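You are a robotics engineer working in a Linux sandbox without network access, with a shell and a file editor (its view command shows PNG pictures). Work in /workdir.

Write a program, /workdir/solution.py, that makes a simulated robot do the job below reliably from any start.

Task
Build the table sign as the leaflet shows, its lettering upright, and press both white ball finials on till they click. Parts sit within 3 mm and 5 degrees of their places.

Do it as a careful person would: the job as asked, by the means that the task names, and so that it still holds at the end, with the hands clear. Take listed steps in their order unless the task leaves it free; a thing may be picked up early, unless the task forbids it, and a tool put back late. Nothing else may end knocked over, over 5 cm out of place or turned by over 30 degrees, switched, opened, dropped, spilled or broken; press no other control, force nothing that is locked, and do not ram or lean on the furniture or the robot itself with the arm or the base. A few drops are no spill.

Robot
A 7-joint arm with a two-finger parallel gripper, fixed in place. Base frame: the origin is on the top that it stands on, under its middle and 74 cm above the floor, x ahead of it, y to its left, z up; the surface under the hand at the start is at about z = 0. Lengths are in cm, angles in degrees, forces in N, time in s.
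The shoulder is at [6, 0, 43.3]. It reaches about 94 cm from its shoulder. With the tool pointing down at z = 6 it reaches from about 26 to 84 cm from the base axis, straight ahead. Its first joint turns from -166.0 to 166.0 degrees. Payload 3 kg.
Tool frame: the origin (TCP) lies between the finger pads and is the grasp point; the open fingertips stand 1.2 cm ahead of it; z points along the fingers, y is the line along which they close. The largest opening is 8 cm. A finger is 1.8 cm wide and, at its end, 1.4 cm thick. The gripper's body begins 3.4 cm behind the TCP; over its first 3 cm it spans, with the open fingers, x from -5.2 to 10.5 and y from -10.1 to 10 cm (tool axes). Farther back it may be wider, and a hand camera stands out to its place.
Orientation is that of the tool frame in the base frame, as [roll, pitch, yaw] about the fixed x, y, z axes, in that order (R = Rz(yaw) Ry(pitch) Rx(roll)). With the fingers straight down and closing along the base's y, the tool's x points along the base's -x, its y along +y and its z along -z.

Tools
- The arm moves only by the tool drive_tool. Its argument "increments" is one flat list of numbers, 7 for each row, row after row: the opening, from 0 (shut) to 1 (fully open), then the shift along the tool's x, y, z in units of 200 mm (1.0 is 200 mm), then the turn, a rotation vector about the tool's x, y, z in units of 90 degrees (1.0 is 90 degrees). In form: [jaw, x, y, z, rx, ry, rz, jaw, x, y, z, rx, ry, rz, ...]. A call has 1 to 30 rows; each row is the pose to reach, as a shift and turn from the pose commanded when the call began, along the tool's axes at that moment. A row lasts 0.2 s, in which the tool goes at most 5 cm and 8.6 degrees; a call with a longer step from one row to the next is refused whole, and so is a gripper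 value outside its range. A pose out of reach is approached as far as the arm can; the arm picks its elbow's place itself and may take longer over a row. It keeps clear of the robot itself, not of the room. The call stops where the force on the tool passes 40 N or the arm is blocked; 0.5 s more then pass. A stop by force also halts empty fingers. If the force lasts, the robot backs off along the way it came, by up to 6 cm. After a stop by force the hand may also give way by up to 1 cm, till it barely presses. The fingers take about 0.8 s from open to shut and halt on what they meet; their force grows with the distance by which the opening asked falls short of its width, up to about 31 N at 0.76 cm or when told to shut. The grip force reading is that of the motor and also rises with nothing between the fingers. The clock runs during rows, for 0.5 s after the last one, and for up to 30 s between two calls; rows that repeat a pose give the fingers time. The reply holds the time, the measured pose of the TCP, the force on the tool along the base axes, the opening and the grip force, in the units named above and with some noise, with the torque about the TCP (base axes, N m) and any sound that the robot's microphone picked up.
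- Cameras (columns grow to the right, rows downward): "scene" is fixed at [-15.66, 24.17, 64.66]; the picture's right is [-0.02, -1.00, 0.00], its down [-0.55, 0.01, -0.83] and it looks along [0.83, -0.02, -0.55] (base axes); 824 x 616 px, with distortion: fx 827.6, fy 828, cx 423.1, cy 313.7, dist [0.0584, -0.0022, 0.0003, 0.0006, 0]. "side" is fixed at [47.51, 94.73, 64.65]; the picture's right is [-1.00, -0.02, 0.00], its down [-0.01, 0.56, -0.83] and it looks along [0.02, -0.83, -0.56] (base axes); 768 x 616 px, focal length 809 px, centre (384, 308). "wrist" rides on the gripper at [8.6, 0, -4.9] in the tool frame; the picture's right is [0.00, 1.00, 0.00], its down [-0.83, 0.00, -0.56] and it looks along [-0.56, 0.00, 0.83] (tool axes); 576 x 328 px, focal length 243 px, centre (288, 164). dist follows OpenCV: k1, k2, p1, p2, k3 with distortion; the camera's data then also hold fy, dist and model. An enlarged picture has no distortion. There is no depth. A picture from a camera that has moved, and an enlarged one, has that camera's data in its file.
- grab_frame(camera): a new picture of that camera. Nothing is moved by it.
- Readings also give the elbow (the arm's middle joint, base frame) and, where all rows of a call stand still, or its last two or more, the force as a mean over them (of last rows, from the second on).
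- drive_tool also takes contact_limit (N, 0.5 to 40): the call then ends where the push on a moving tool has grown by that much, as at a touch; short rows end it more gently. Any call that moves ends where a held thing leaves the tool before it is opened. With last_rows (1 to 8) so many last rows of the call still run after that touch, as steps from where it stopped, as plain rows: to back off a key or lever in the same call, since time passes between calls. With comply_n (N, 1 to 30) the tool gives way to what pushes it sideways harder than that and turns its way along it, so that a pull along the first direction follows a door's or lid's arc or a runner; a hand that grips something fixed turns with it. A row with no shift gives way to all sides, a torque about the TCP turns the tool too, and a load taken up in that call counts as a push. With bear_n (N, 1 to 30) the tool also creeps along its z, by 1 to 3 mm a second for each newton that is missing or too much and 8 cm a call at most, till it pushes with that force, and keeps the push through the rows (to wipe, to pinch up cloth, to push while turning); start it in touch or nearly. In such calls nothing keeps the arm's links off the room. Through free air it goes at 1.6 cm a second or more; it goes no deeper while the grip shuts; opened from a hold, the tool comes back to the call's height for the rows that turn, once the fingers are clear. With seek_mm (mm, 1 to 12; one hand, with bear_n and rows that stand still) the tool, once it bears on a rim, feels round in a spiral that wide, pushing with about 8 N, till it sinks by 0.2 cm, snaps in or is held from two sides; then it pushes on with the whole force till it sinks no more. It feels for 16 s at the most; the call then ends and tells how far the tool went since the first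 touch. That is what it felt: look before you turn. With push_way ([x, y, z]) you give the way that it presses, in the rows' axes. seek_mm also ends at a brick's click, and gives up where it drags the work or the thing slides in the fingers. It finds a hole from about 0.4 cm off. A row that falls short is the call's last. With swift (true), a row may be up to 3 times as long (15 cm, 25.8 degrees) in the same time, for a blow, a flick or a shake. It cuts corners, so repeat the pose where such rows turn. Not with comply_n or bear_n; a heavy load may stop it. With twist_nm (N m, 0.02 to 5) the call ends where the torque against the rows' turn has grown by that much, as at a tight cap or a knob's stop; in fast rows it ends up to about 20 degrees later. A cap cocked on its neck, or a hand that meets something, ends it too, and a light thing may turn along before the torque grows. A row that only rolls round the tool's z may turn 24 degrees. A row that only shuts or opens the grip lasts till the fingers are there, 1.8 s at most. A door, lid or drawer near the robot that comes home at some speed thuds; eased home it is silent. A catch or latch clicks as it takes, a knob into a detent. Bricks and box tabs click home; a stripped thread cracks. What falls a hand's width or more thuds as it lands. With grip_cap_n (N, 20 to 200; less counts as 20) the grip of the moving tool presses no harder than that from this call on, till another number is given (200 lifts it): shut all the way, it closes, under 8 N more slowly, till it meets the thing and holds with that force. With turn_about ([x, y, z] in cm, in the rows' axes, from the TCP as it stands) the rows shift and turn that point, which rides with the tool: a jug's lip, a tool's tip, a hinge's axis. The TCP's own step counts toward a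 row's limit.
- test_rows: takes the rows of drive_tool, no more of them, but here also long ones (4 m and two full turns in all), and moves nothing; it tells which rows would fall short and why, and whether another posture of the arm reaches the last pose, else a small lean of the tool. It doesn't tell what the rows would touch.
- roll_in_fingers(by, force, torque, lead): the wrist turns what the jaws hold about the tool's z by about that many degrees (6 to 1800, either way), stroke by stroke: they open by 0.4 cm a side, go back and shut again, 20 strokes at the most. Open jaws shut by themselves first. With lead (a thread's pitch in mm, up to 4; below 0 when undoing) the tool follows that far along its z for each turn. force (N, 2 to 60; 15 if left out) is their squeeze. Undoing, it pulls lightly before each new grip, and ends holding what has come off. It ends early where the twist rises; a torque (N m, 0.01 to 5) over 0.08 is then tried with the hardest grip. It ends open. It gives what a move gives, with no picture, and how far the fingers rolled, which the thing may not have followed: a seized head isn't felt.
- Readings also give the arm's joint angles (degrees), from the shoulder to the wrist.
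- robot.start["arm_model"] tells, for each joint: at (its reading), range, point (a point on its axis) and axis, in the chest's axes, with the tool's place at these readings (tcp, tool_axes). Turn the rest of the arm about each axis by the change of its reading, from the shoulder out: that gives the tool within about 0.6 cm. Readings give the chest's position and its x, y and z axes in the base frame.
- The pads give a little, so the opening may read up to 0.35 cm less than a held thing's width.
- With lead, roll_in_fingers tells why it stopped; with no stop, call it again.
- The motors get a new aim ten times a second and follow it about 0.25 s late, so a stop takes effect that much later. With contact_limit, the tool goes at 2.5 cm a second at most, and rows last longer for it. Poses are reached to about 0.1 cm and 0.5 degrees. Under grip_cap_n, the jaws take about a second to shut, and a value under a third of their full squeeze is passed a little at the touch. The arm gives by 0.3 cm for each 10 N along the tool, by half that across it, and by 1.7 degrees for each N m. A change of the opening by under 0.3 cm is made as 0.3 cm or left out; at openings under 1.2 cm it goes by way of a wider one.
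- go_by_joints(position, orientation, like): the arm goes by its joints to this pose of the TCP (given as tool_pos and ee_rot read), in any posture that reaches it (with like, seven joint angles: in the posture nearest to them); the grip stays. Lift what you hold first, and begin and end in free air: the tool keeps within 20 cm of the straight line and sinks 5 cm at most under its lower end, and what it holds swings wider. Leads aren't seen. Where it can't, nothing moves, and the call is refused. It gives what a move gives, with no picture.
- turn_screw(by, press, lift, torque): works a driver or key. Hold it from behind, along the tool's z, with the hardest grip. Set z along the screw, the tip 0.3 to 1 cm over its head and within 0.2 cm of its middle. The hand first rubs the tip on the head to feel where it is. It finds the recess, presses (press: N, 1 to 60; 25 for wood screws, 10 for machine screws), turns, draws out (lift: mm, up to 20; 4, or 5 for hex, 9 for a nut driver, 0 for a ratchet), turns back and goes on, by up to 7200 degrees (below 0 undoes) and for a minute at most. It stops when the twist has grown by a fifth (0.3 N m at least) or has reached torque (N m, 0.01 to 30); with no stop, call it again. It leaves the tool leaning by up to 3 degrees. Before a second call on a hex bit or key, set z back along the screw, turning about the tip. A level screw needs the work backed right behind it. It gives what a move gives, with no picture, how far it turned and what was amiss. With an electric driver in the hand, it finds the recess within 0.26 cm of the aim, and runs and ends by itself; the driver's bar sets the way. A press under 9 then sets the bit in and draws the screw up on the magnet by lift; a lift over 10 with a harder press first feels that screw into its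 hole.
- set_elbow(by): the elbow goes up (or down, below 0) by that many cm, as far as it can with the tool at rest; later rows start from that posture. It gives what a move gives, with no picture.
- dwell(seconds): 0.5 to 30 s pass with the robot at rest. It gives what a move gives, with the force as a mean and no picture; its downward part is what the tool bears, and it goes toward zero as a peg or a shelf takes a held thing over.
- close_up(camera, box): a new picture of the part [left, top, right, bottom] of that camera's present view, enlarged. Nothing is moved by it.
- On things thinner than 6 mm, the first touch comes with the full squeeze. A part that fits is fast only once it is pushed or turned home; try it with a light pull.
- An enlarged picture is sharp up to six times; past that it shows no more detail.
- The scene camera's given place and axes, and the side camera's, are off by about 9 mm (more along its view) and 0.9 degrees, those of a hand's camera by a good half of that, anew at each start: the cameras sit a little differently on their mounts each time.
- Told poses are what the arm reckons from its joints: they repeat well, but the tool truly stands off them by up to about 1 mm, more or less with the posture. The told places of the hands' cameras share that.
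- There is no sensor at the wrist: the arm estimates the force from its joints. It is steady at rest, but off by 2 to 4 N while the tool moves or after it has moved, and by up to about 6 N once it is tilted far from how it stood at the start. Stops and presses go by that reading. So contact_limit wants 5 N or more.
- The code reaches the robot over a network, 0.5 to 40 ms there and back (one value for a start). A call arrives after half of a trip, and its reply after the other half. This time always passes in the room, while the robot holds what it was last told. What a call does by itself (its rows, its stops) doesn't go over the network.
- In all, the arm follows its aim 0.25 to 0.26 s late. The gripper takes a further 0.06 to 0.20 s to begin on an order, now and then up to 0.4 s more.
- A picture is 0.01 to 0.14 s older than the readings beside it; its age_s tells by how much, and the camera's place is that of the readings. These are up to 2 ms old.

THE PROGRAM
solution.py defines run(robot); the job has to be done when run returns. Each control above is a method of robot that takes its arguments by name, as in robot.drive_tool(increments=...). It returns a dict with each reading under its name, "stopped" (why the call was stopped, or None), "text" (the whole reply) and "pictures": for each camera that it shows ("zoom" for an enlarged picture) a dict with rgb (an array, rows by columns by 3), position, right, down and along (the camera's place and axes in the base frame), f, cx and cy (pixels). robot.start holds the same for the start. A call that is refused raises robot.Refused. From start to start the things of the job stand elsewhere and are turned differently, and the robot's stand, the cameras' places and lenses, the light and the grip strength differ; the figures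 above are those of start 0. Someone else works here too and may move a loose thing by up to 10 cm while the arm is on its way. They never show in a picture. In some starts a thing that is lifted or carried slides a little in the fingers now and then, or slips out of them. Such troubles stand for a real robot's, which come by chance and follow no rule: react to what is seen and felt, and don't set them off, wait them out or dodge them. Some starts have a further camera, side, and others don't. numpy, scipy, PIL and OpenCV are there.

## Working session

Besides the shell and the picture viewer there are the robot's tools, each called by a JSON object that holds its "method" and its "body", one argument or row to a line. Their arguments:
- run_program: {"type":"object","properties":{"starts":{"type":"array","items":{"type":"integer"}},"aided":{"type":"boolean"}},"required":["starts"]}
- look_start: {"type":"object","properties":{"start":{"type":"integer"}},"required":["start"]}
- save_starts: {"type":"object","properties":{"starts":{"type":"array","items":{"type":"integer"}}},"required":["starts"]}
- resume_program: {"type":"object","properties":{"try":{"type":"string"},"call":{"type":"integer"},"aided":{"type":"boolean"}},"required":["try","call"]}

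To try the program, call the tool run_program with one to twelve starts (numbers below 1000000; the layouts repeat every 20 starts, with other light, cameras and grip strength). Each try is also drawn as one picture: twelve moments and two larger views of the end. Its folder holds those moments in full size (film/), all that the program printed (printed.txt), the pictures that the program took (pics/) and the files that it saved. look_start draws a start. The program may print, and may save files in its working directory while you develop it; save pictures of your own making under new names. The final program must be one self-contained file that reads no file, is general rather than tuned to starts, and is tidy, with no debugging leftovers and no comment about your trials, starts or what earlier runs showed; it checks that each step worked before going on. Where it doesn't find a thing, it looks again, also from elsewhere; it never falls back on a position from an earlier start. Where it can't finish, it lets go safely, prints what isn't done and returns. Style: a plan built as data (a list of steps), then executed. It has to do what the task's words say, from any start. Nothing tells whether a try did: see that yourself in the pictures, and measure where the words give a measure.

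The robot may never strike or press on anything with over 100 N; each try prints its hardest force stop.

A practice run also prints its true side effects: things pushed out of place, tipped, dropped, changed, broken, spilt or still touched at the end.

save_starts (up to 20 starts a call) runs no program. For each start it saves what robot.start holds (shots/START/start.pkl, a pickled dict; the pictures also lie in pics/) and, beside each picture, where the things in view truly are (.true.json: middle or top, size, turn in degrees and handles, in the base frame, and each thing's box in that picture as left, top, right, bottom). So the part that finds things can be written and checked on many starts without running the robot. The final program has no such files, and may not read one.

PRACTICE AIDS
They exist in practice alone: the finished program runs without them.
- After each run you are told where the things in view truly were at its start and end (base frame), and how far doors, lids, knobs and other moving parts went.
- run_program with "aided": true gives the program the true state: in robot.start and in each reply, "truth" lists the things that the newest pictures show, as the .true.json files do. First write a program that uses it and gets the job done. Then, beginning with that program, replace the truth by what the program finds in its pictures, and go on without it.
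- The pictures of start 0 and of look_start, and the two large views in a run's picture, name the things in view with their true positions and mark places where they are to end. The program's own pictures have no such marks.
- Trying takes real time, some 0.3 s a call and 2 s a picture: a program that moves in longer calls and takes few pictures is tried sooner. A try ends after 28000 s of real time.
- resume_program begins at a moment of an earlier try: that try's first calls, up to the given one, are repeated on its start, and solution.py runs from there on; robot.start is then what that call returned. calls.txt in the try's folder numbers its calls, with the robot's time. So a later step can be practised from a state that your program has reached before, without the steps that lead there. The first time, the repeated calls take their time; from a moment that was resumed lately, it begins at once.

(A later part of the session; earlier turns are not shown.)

{"method": "run_program", "body": {
  "starts": [624,625,626,627,628,629,630,631,632,633,634,635]
}}

```text
start 624: the program ran to its end; ended at 1503 s after 841 calls; force stops 0; side effects: none; picture: runs/061_start624/film.png
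truly, at the start (base frame, cm): terrazzo sign foot middle [41.5, 29.4, 1.6], turned 120.0 degrees; grooved post middle [69.2, 40.4, 8.0], turned -45.0 degrees; grooved post middle [73.7, 35.9, 8.0], turned -45.0 degrees; treats chalkboard middle [52.7, 6.7, 7.2], turned -135.0 degrees; white ball finial middle [68.1, 33.2, 1.1], turned -8.0 degrees; white ball finial middle [44.6, 7.3, 1.1], turned -81.0 degrees; pink letter block middle [31.3, -4.5, 1.5], turned -135.0 degrees; red letter block middle [27.4, -9.0, 1.5], turned 45.0 degrees; yellow letter block middle [26.9, 0.7, 1.5], turned -45.0 degrees; purple letter block middle [22.8, -4.1, 1.5], turned -135.0 degrees; leaflet middle [37.7, -39.2, 13.3], turned -135.0 degrees; black keeper frame middle [21.2, -22.6, 1.5], turned -135.0 degrees
truly, at the end (base frame, cm): terrazzo sign foot middle [41.5, 29.4, 1.6], turned 120.0 degrees; grooved post middle [38.2, 35.1, 8.7], turned 120.0 degrees; grooved post middle [44.8, 23.6, 8.7], turned -59.0 degrees; treats chalkboard middle [41.6, 29.4, 9.2], turned -60.0 degrees; white ball finial middle [38.0, 35.6, 16.1], turned -169.0 degrees; white ball finial middle [45.1, 23.2, 16.1], turned 74.0 degrees
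Setback while trying to put the first finial on: the finial is not in the fingers.
Setback while trying to put the first finial on: the finial is not in the fingers.
Setback while trying to put the first finial on: the finial is not in the fingers.
Setback while trying to put the first finial on: the finial is not in the fingers.
Setback while trying to put the first finial on: the finial is not in the fingers.
The sign is built.

start 625: the program ran to its end; ended at 484 s after 323 calls; force stops 0; side effects: none; picture: runs/061_start625/film.png
truly, at the start (base frame, cm): terrazzo sign foot middle [15.5, 56.9, 1.6], turned -144.0 degrees; grooved post middle [20.3, 77.5, 8.0], turned 0.0 degrees; grooved post middle [26.7, 77.5, 8.0], turned 0.0 degrees; treats chalkboard middle [32.5, 42.0, 7.2], turned -90.0 degrees; white ball finial middle [19.1, 69.6, 1.1], turned 70.0 degrees; white ball finial middle [24.7, 30.8, 1.1], turned -38.0 degrees; pink letter block middle [25.3, 19.0, 1.5], turned -90.0 degrees; yellow letter block middle [18.5, 19.5, 1.5], turned 0.0 degrees; red letter block middle [25.7, 13.0, 1.5], turned 90.0 degrees; purple letter block middle [19.0, 13.2, 1.5], turned -90.0 degrees
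truly, at the end (base frame, cm): terrazzo sign foot middle [15.5, 56.9, 1.6], turned -144.0 degrees; grooved post middle [10.1, 52.9, 8.7], turned -143.0 degrees; grooved post middle [20.9, 60.8, 8.7], turned 36.0 degrees; treats chalkboard middle [15.5, 56.9, 9.2], turned -144.0 degrees; white ball finial middle [21.3, 61.1, 16.1], turned -21.0 degrees; white ball finial middle [9.7, 52.6, 16.1], turned -53.0 degrees; leaflet middle [50.8, 74.6, 13.3], turned -79.0 degrees
The sign is built.

start 626: the program ran to its end; ended at 612 s after 383 calls; force stops 0; side effects: none; picture: runs/061_start626/film.png
truly, at the start (base frame, cm): terrazzo sign foot middle [22.5, 41.1, 1.6], turned 11.0 degrees; grooved post middle [20.3, 57.5, 8.0], turned 0.0 degrees; grooved post middle [26.7, 57.5, 8.0], turned 0.0 degrees; treats chalkboard middle [32.5, 22.0, 7.2], turned -90.0 degrees; white ball finial middle [16.8, 29.8, 1.1], turned 44.0 degrees; white ball finial middle [28.7, 31.2, 1.1], turned -136.0 degrees
truly, at the end (base frame, cm): terrazzo sign foot middle [22.5, 41.1, 1.6], turned 11.0 degrees; grooved post middle [16.0, 39.8, 8.7], turned -169.0 degrees; grooved post middle [29.0, 42.4, 8.7], turned 12.0 degrees; treats chalkboard middle [22.5, 41.1, 9.2], turned -169.0 degrees; white ball finial middle [15.5, 39.7, 16.1], turned 9.0 degrees; white ball finial middle [29.5, 42.5, 16.1], turned 56.0 degrees; leaflet middle [55.8, 56.7, 13.3], turned -90.0 degrees
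The sign is built.

start 627: the program ran to its end; ended at 518 s after 333 calls; force stops 0; side effects: none; picture: runs/061_start627/film.png
truly, at the start (base frame, cm): terrazzo sign foot middle [23.8, -61.1, 1.6], turned 30.0 degrees; grooved post middle [36.9, -65.6, 8.0], turned -135.0 degrees; grooved post middle [32.4, -70.2, 8.0], turned -135.0 degrees; treats chalkboard middle [3.2, -49.2, 7.2], turned 135.0 degrees; white ball finial middle [6.0, -28.6, 1.1], turned 75.0 degrees; white ball finial middle [32.5, -45.0, 1.1], turned 171.0 degrees; leaflet middle [6.4, -83.3, 13.3], turned 135.0 degrees; yellow letter block middle [-2.8, -23.3, 1.5], turned -135.0 degrees; pink letter block middle [-8.0, -27.8, 1.5], turned 135.0 degrees
truly, at the end (base frame, cm): terrazzo sign foot middle [23.8, -61.2, 1.6], turned 30.0 degrees; grooved post middle [29.5, -57.8, 8.7], turned 30.0 degrees; grooved post middle [18.0, -64.5, 8.7], turned -150.0 degrees; treats chalkboard middle [23.8, -61.1, 9.2], turned -149.0 degrees; white ball finial middle [29.9, -57.5, 16.1], turned 45.0 degrees; white ball finial middle [17.6, -64.8, 16.1], turned -100.0 degrees; leaflet middle [6.4, -83.3, 13.3], turned 135.0 degrees
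The sign is built.

start 628: the program ran to its end; ended at 524 s after 354 calls; force stops 0; side effects: none; picture: runs/061_start628/film.png
truly, at the start (base frame, cm): terrazzo sign foot middle [35.6, 17.5, 1.6], turned 82.0 degrees; grooved post middle [51.5, 29.8, 8.0], turned -45.0 degrees; grooved post middle [56.0, 25.3, 8.0], turned -45.0 degrees; treats chalkboard middle [35.0, -3.9, 7.2], turned -135.0 degrees; white ball finial middle [34.1, -11.5, 1.1], turned -89.0 degrees; white ball finial middle [27.2, -1.5, 1.1], turned -21.0 degrees; leaflet middle [20.1, -49.8, 13.3], turned -135.0 degrees; pink letter block middle [13.6, -15.1, 1.5], turned -135.0 degrees; red letter block middle [9.7, -19.6, 1.5], turned 45.0 degrees
truly, at the end (base frame, cm): terrazzo sign foot middle [35.6, 17.5, 1.6], turned 82.0 degrees; grooved post middle [34.6, 10.9, 8.7], turned -98.0 degrees; grooved post middle [36.6, 24.1, 8.7], turned 81.0 degrees; treats chalkboard middle [35.5, 17.5, 9.2], turned -99.0 degrees; white ball finial middle [34.5, 10.4, 16.1], turned 22.0 degrees; white ball finial middle [36.7, 24.5, 16.1], turned 65.0 degrees; leaflet middle [65.9, 10.0, 13.3], turned -149.0 degrees
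The sign is built.

start 629: the program ran to its end; ended at 1207 s after 559 calls; force stops 0; side effects: none; picture: runs/061_start629/film.png
truly, at the start (base frame, cm): terrazzo sign foot middle [40.5, 15.8, 1.6], turned -101.0 degrees; grooved post middle [58.5, 29.8, 8.0], turned -45.0 degrees; grooved post middle [63.1, 25.3, 8.0], turned -45.0 degrees; treats chalkboard middle [42.1, -3.9, 7.2], turned -135.0 degrees; white ball finial middle [28.8, 7.5, 1.1], turned 18.0 degrees; white ball finial middle [47.9, 5.2, 1.1], turned -49.0 degrees
truly, at the end (base frame, cm): terrazzo sign foot middle [40.5, 15.8, 1.6], turned -101.0 degrees; grooved post middle [39.3, 9.3, 8.7], turned -101.0 degrees; grooved post middle [41.8, 22.4, 8.7], turned 79.0 degrees; treats chalkboard middle [40.5, 15.7, 9.2], turned -101.0 degrees; white ball finial middle [41.8, 22.9, 16.1], turned 49.0 degrees; white ball finial middle [47.9, 3.4, 1.1], turned -41.0 degrees; leaflet middle [61.6, -4.6, 13.3], turned -132.0 degrees
Setback while trying to stand the second post in the foot: the post is not in the fingers.
Setback while trying to stand the second post in the foot: the post is not in the fingers.
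Setback while trying to put the second finial on: the fingers met something on the way to the finial.
Setback while trying to put the second finial on: the hand has no room to move the finial.
Setback while trying to put the second finial on: the hand has no room to move the finial.
Setback while trying to put the second finial on: the hand has no room to move the finial.
Setback while trying to put the second finial on: the hand has no room to move the finial.
Setback while trying to put the second finial on: the hand has no room to move the finial.
Setback while trying to put the second finial on: the hand has no room to move the finial.
Setback while trying to put the second finial on: the hand has no room to move the finial.
Setback while trying to put the second finial on: the hand has no room to move the finial.
Setback while trying to put the second finial on: the hand has no room to move the finial.
Setback while trying to put the second finial on: the hand has no room to move the finial.
Setback while trying to put the second finial on: the hand has no room to move the finial.
Setback while trying to put the second finial on: the hand has no room to move the finial.
Setback while trying to put the second finial on: the hand has no room to move the finial.
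Setback while trying to put the second finial on: the hand has no room to move the finial.
Not done: put the second finial on; have the second finial click home; check the finished sign.

start 630: the program ran to its end; ended at 476 s after 319 calls; force stops 0; side effects: none; picture: runs/061_start630/film.png
truly, at the start (base frame, cm): terrazzo sign foot middle [10.1, 40.0, 1.6], turned 2.0 degrees; grooved post middle [15.3, 62.5, 8.0], turned 0.0 degrees; grooved post middle [21.7, 62.5, 8.0], turned 0.0 degrees; treats chalkboard middle [27.5, 27.0, 7.2], turned -90.0 degrees; white ball finial middle [39.3, 32.0, 1.1], turned 172.0 degrees; white ball finial middle [12.3, 58.3, 1.1], turned 10.0 degrees; leaflet middle [44.2, 59.0, 13.3], turned -89.0 degrees
truly, at the end (base frame, cm): terrazzo sign foot middle [10.1, 40.0, 1.6], turned 2.0 degrees; grooved post middle [16.8, 40.2, 8.7], turned 2.0 degrees; grooved post middle [3.5, 39.8, 8.7], turned -178.0 degrees; treats chalkboard middle [18.1, 30.0, 1.8], turned -166.0 degrees; white ball finial middle [39.3, 32.0, 1.1], turned 172.0 degrees; white ball finial middle [12.3, 58.3, 1.1], turned 10.0 degrees
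Setback while trying to slide the board down the grooves: the board is not in the fingers.
Setback while trying to slide the board down the grooves: the hand cannot get at the board where it lies.
Setback while trying to slide the board down the grooves: the hand cannot get at the board where it lies.
Setback while trying to slide the board down the grooves: the hand cannot get at the board where it lies.
Setback while trying to slide the board down the grooves: the hand cannot get at the board where it lies.
Setback while trying to slide the board down the grooves: the hand cannot get at the board where it lies.
Setback while trying to slide the board down the grooves: the hand cannot get at the board where it lies.
Setback while trying to slide the board down the grooves: the hand cannot get at the board where it lies.
Setback while trying to slide the board down the grooves: the hand cannot get at the board where it lies.
Setback while trying to slide the board down the grooves: the hand cannot get at the board where it lies.
Setback while trying to slide the board down the grooves: the hand cannot get at the board where it lies.
Setback while trying to slide the board down the grooves: the hand cannot get at the board where it lies.
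Setback while trying to slide the board down the grooves: the hand cannot get at the board where it lies.
Setback while trying to slide the board down the grooves: the hand cannot get at the board where it lies.
Setback while trying to slide the board down the grooves: the hand cannot get at the board where it lies.
Not done: slide the board down the grooves; put the first finial on; have the first finial click home; put the second finial on; have the second finial click home; check the finished sign.

start 631: the program ran to its end; ended at 533 s after 355 calls; force stops 0; side effects: none; picture: runs/061_start631/film.png
truly, at the start (base frame, cm): terrazzo sign foot middle [2.3, 70.7, 1.6], turned 115.0 degrees; grooved post middle [15.3, 72.5, 8.0], turned 0.0 degrees; grooved post middle [21.7, 72.5, 8.0], turned 0.0 degrees; treats chalkboard middle [27.5, 37.0, 7.2], turned -90.0 degrees; white ball finial middle [36.6, 38.2, 1.1], turned -58.0 degrees; white ball finial middle [6.1, 44.2, 1.1], turned -39.0 degrees; yellow letter block middle [13.5, 14.5, 1.5], turned 0.0 degrees; pink letter block middle [20.3, 14.0, 1.5], turned -90.0 degrees
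truly, at the end (base frame, cm): terrazzo sign foot middle [2.3, 70.7, 1.6], turned 115.0 degrees; grooved post middle [-0.6, 76.7, 8.7], turned 115.0 degrees; grooved post middle [5.2, 64.7, 8.7], turned -65.0 degrees; treats chalkboard middle [2.3, 70.7, 9.2], turned -64.0 degrees; white ball finial middle [-0.8, 77.2, 16.1], turned -150.0 degrees; white ball finial middle [5.4, 64.2, 16.1], turned -19.0 degrees
Setback while trying to stand the first post in the foot: the post's groove faces the other way.
The sign is built.

start 632: the program ran to its end; ended at 879 s after 539 calls; force stops 0; side effects: none; picture: runs/061_start632/film.png
truly, at the start (base frame, cm): terrazzo sign foot middle [8.1, 58.8, 1.6], turned 175.0 degrees; grooved post middle [15.3, 72.5, 8.0], turned 0.0 degrees; grooved post middle [21.7, 72.5, 8.0], turned 0.0 degrees; treats chalkboard middle [27.5, 37.0, 7.2], turned -90.0 degrees; white ball finial middle [38.3, 27.7, 1.1], turned -143.0 degrees; white ball finial middle [28.4, 64.8, 1.1], turned -31.0 degrees; leaflet middle [49.5, 60.7, 13.3], turned -94.0 degrees; pink letter block middle [20.3, 14.0, 1.5], turned -90.0 degrees; yellow letter block middle [13.5, 14.5, 1.5], turned 0.0 degrees; red letter block middle [20.7, 8.0, 1.5], turned 90.0 degrees
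truly, at the end (base frame, cm): terrazzo sign foot middle [8.1, 58.8, 1.6], turned 175.0 degrees; grooved post middle [14.7, 58.3, 8.7], turned -4.0 degrees; grooved post middle [1.5, 59.4, 8.7], turned 176.0 degrees; treats chalkboard middle [8.1, 58.8, 9.2], turned -5.0 degrees; white ball finial middle [15.2, 58.2, 16.1], turned 10.0 degrees; white ball finial middle [1.0, 59.4, 16.1], turned -51.0 degrees; leaflet middle [49.5, 60.7, 13.3], turned -94.0 degrees
Setback while trying to stand the first post in the foot: the post has slid far in the fingers.
Setback while trying to stand the second post in the foot: the post is not where it was seen.
Setback while trying to slide the board down the grooves: the board is not in the fingers.
The sign is built.

start 633: the program ran to its end; ended at 493 s after 325 calls; force stops 0; side effects: none; picture: runs/061_start633/film.png
truly, at the start (base frame, cm): terrazzo sign foot middle [20.3, 46.2, 1.6], turned 81.0 degrees; grooved post middle [15.3, 72.5, 8.0], turned 0.0 degrees; grooved post middle [21.7, 72.5, 8.0], turned 0.0 degrees; treats chalkboard middle [27.5, 37.0, 7.2], turned -90.0 degrees; white ball finial middle [21.3, 67.1, 1.1], turned 154.0 degrees; white ball finial middle [6.2, 55.1, 1.1], turned -136.0 degrees
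truly, at the end (base frame, cm): terrazzo sign foot middle [20.3, 46.2, 1.6], turned 81.0 degrees; grooved post middle [19.3, 39.6, 8.7], turned -99.0 degrees; grooved post middle [21.3, 52.8, 8.7], turned 81.0 degrees; treats chalkboard middle [20.3, 46.2, 9.2], turned 81.0 degrees; white ball finial middle [21.4, 53.3, 16.1], turned 153.0 degrees; white ball finial middle [19.2, 39.1, 16.1], turned -174.0 degrees
The sign is built.

start 634: the program ran to its end; ended at 521 s after 330 calls; force stops 0; side effects: none; picture: runs/061_start634/film.png
truly, at the start (base frame, cm): terrazzo sign foot middle [13.2, 44.3, 1.6], turned -160.0 degrees; grooved post middle [15.3, 77.5, 8.0], turned 0.0 degrees; grooved post middle [21.7, 77.5, 8.0], turned 0.0 degrees; treats chalkboard middle [27.5, 42.0, 7.2], turned -90.0 degrees; white ball finial middle [10.3, 80.2, 1.1], turned -124.0 degrees; white ball finial middle [1.4, 54.8, 1.1], turned 15.0 degrees; pink letter block middle [20.3, 19.0, 1.5], turned -90.0 degrees; red letter block middle [20.7, 13.0, 1.5], turned 90.0 degrees; yellow letter block middle [13.5, 19.5, 1.5], turned 0.0 degrees; purple letter block middle [14.0, 13.2, 1.5], turned -90.0 degrees; leaflet middle [49.4, -1.0, 13.3], turned -90.0 degrees
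truly, at the end (base frame, cm): terrazzo sign foot middle [13.2, 44.3, 1.6], turned -160.0 degrees; grooved post middle [7.0, 42.1, 8.7], turned -160.0 degrees; grooved post middle [19.5, 46.6, 8.7], turned 20.0 degrees; treats chalkboard middle [13.2, 44.4, 9.2], turned -160.0 degrees; white ball finial middle [6.5, 41.9, 16.1], turned -75.0 degrees; white ball finial middle [20.0, 46.7, 16.1], turned -56.0 degrees; yellow letter block middle [13.5, 19.5, 1.5], turned 0.0 degrees; pink letter block middle [20.3, 19.0, 1.5], turned -90.0 degrees
The sign is built.

start 635: the program ran to its end; ended at 514 s after 332 calls; force stops 0; side effects: none; picture: runs/061_start635/film.png
truly, at the start (base frame, cm): terrazzo sign foot middle [14.0, 46.7, 1.6], turned 175.0 degrees; grooved post middle [15.3, 62.5, 8.0], turned 0.0 degrees; grooved post middle [21.7, 62.5, 8.0], turned 0.0 degrees; treats chalkboard middle [27.5, 27.0, 7.2], turned -90.0 degrees; white ball finial middle [29.1, 47.8, 1.1], turned 19.0 degrees; white ball finial middle [-0.6, 45.0, 1.1], turned -21.0 degrees; leaflet middle [47.0, 50.4, 13.3], turned -98.0 degrees
truly, at the end (base frame, cm): terrazzo sign foot middle [14.0, 46.7, 1.6], turned 175.0 degrees; grooved post middle [7.4, 47.2, 8.7], turned 175.0 degrees; grooved post middle [20.6, 46.1, 8.7], turned -6.0 degrees; treats chalkboard middle [14.1, 46.7, 9.2], turned 175.0 degrees; white ball finial middle [6.9, 47.2, 16.1], turned -139.0 degrees; white ball finial middle [21.1, 46.1, 16.1], turned -171.0 degrees; leaflet middle [47.0, 50.4, 13.3], turned -98.0 degrees
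The sign is built.
```

```bash
cd /workdir && cat runs/061_start629/calls.txt | tail -150 | cut -c1-160 | head -100; ls runs/061_start629/pics | tail -20
```

```text
410 692.3 s close_up
411 692.3 s close_up
412 692.4 s close_up
413 692.4 s close_up
414 697.1 s drive_tool
415 698.2 s dwell
416 699.3 s drive_tool
417 700.3 s dwell
418 701.1 s drive_tool
419 702.1 s dwell
420 702.1 s close_up
421 702.2 s close_up
422 702.2 s close_up
423 702.3 s close_up
424 703.8 s close_up
425 706.9 s drive_tool
426 707.9 s dwell
427 707.9 s close_up
428 708.0 s close_up
429 708.0 s close_up
430 708.0 s close_up
431 709.5 s close_up
432 710.8 s drive_tool
433 711.9 s dwell
434 713.0 s drive_tool
435 714.2 s drive_tool
436 715.7 s drive_tool
437 717.4 s drive_tool
438 719.0 s drive_tool
439 720.5 s drive_tool
440 722.3 s drive_tool
441 724.0 s drive_tool
442 725.6 s drive_tool
443 727.6 s drive_tool
444 728.7 s drive_tool
445 729.9 s drive_tool
446 731.0 s drive_tool
447 732.7 s drive_tool
448 734.3 s drive_tool
449 735.3 s dwell
450 735.4 s close_up
451 750.8 s drive_tool
452 753.3 s drive_tool
453 754.3 s dwell
454 756.1 s drive_tool
455 757.1 s dwell
456 757.8 s drive_tool
457 758.9 s dwell
458 759.0 s close_up
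459 760.0 s drive_tool
460 762.3 s drive_tool
461 763.4 s dwell
462 764.1 s drive_tool
463 766.2 s drive_tool
464 768.0 s drive_tool
465 769.0 s dwell
466 769.0 s close_up
467 775.5 s drive_tool
468 776.5 s dwell
469 777.7 s drive_tool
470 778.7 s dwell
471 779.4 s drive_tool
472 780.5 s dwell
473 780.5 s close_up
474 780.8 s close_up
475 783.1 s drive_tool
476 784.2 s dwell
477 784.2 s close_up
478 784.5 s close_up
479 785.1 s close_up
480 786.3 s drive_tool
481 787.3 s dwell
482 788.4 s drive_tool
483 789.6 s drive_tool
484 791.5 s drive_tool
485 792.6 s drive_tool
486 793.7 s drive_tool
487 794.9 s drive_tool
488 796.2 s drive_tool
489 797.8 s drive_tool
490 799.1 s drive_tool
491 800.1 s dwell
492 800.2 s close_up
493 807.2 s drive_tool
494 812.9 s drive_tool
495 813.9 s dwell
496 815.7 s drive_tool
497 816.7 s dwell
498 817.5 s drive_tool
499 818.5 s dwell
500 818.6 s close_up
501 820.1 s drive_tool
502 821.5 s drive_tool
503 822.3 s drive_tool
504 823.0 s drive_tool
505 823.8 s drive_tool
506 824.8 s dwell
507 849.5 s drive_tool
508 850.3 s drive_tool
509 851.0 s drive_tool
493_zoom.json
493_zoom.png
501_zoom.json
501_zoom.png
510_zoom.json
510_zoom.png
517_zoom.json
517_zoom.png
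518_zoom.json
518_zoom.png
521_zoom.json
521_zoom.png
522_zoom.json
522_zoom.png
523_zoom.json
523_zoom.png
536_zoom.json
536_zoom.png
545_zoom.json
545_zoom.png
```

View /workdir/runs/061_start629/film.png

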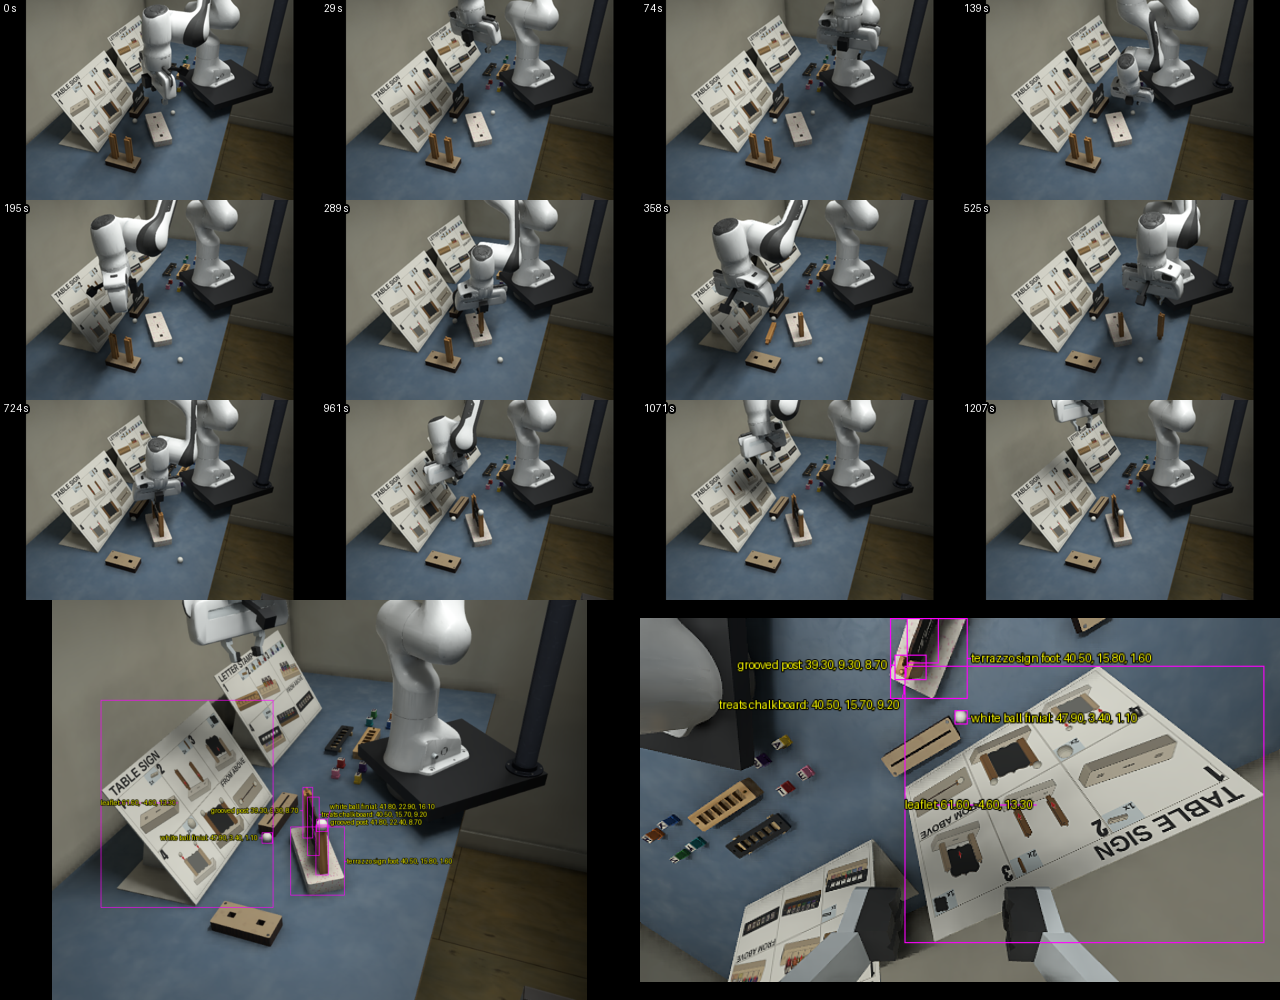

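View /workdir/runs/061_start630/film.png

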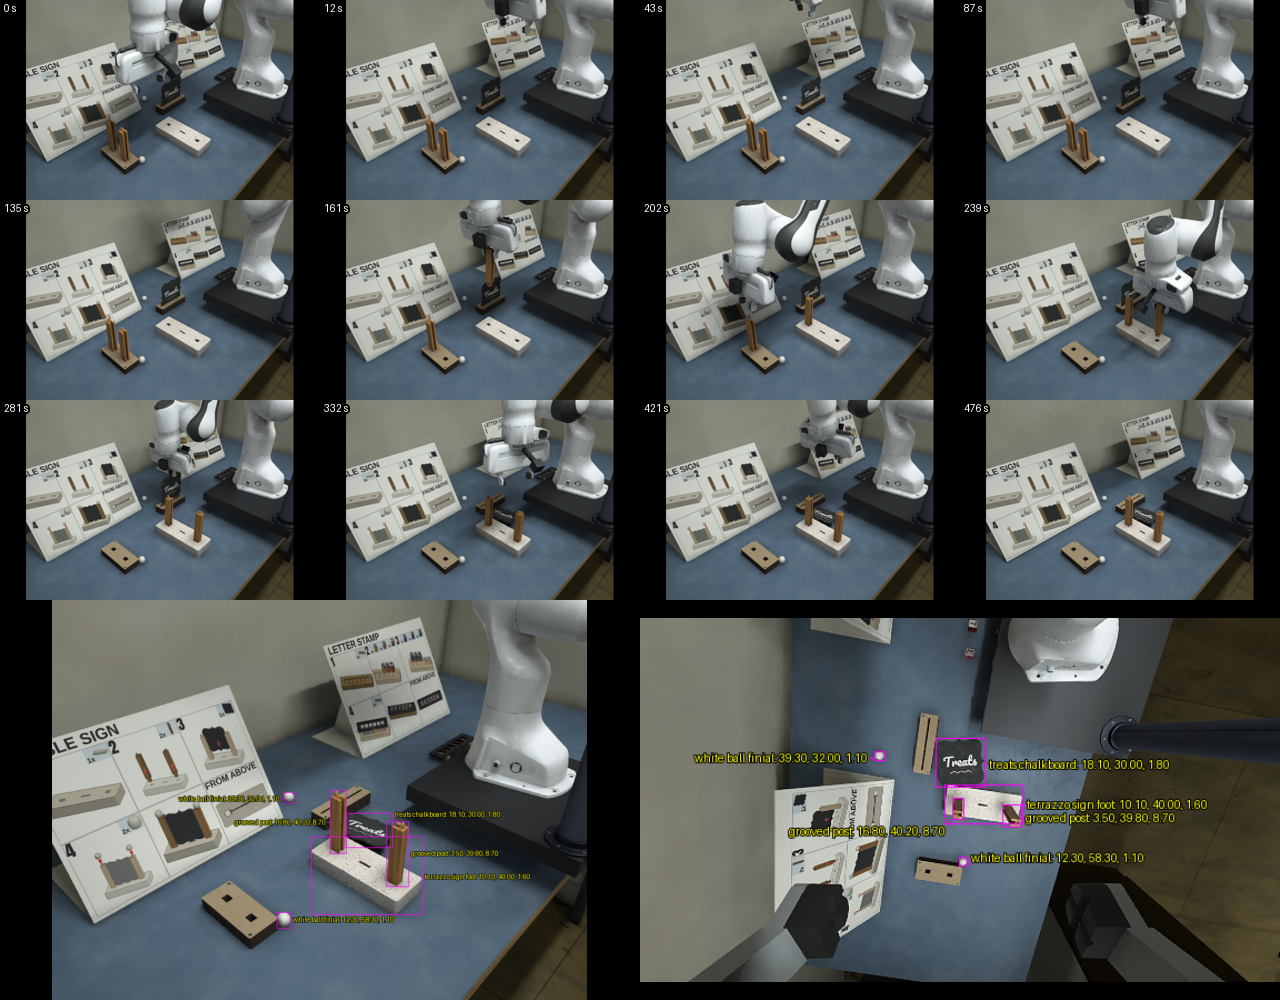

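```bash
cd /workdir && ls runs/061_start629/ && sed -n 505,560p runs/061_start629/calls.txt | cut -c1-200 | tr '\n' ';' ; ls runs/061_start629/pics | grep png | tail -14; cat runs/061_start629/printed.txt | head -20
```

```text
calls.txt
film
film.png
pics
printed.txt
solution.py
505 823.8 s drive_tool;506 824.8 s dwell;507 849.5 s drive_tool;508 850.3 s drive_tool;509 851.0 s drive_tool;510 852.1 s dwell;511 877.3 s drive_tool;512 878.1 s drive_tool;513 878.8 s drive_tool;514 879.9 s dwell;515 904.9 s drive_tool;516 905.6 s drive_tool;517 906.3 s drive_tool;518 907.4 s dwell;519 932.4 s drive_tool;520 933.2 s drive_tool;521 933.9 s drive_tool;522 935.0 s dwell;523 960.7 s drive_tool;524 961.5 s drive_tool;525 962.2 s drive_tool;526 963.2 s dwell;527 987.5 s drive_tool;528 988.3 s drive_tool;529 989.0 s drive_tool;530 990.0 s dwell;531 1015.2 s drive_tool;532 1016.0 s drive_tool;533 1016.7 s drive_tool;534 1017.8 s dwell;535 1043.4 s drive_tool;536 1044.1 s drive_tool;537 1044.8 s drive_tool;538 1045.9 s dwell;539 1071.4 s drive_tool;540 1072.1 s drive_tool;541 1072.8 s drive_tool;542 1073.9 s dwell;543 1099.2 s drive_tool;544 1100.0 s drive_tool;545 1100.7 s drive_tool;546 1101.7 s dwell;547 1127.8 s drive_tool;548 1128.5 s drive_tool;549 1129.3 s drive_tool;550 1130.3 s dwell;551 1151.7 s drive_tool;552 1152.4 s drive_tool;553 1153.1 s drive_tool;554 1154.2 s dwell;555 1179.2 s drive_tool;556 1179.9 s drive_tool;557 1180.6 s drive_tool;558 1181.7 s dwell;559 1207.1 s dwell;470_zoom.png
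471_zoom.png
472_zoom.png
473_zoom.png
493_zoom.png
501_zoom.png
510_zoom.png
517_zoom.png
518_zoom.png
521_zoom.png
522_zoom.png
523_zoom.png
536_zoom.png
545_zoom.png
Setback while trying to stand the second post in the foot: the post is not in the fingers.
Setback while trying to stand the second post in the foot: the post is not in the fingers.
Setback while trying to put the second finial on: the fingers met something on the way to the finial.
Setback while trying to put the second finial on: the hand has no room to move the finial.
Setback while trying to put the second finial on: the hand has no room to move the finial.
Setback while trying to put the second finial on: the hand has no room to move the finial.
Setback while trying to put the second finial on: the hand has no room to move the finial.
Setback while trying to put the second finial on: the hand has no room to move the finial.
Setback while trying to put the second finial on: the hand has no room to move the finial.
Setback while trying to put the second finial on: the hand has no room to move the finial.
Setback while trying to put the second finial on: the hand has no room to move the finial.
Setback while trying to put the second finial on: the hand has no room to move the finial.
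Setback while trying to put the second finial on: the hand has no room to move the finial.
Setback while trying to put the second finial on: the hand has no room to move the finial.
Setback while trying to put the second finial on: the hand has no room to move the finial.
Setback while trying to put the second finial on: the hand has no room to move the finial.
Setback while trying to put the second finial on: the hand has no room to move the finial.
Not done: put the second finial on; have the second finial click home; check the finished sign.
```

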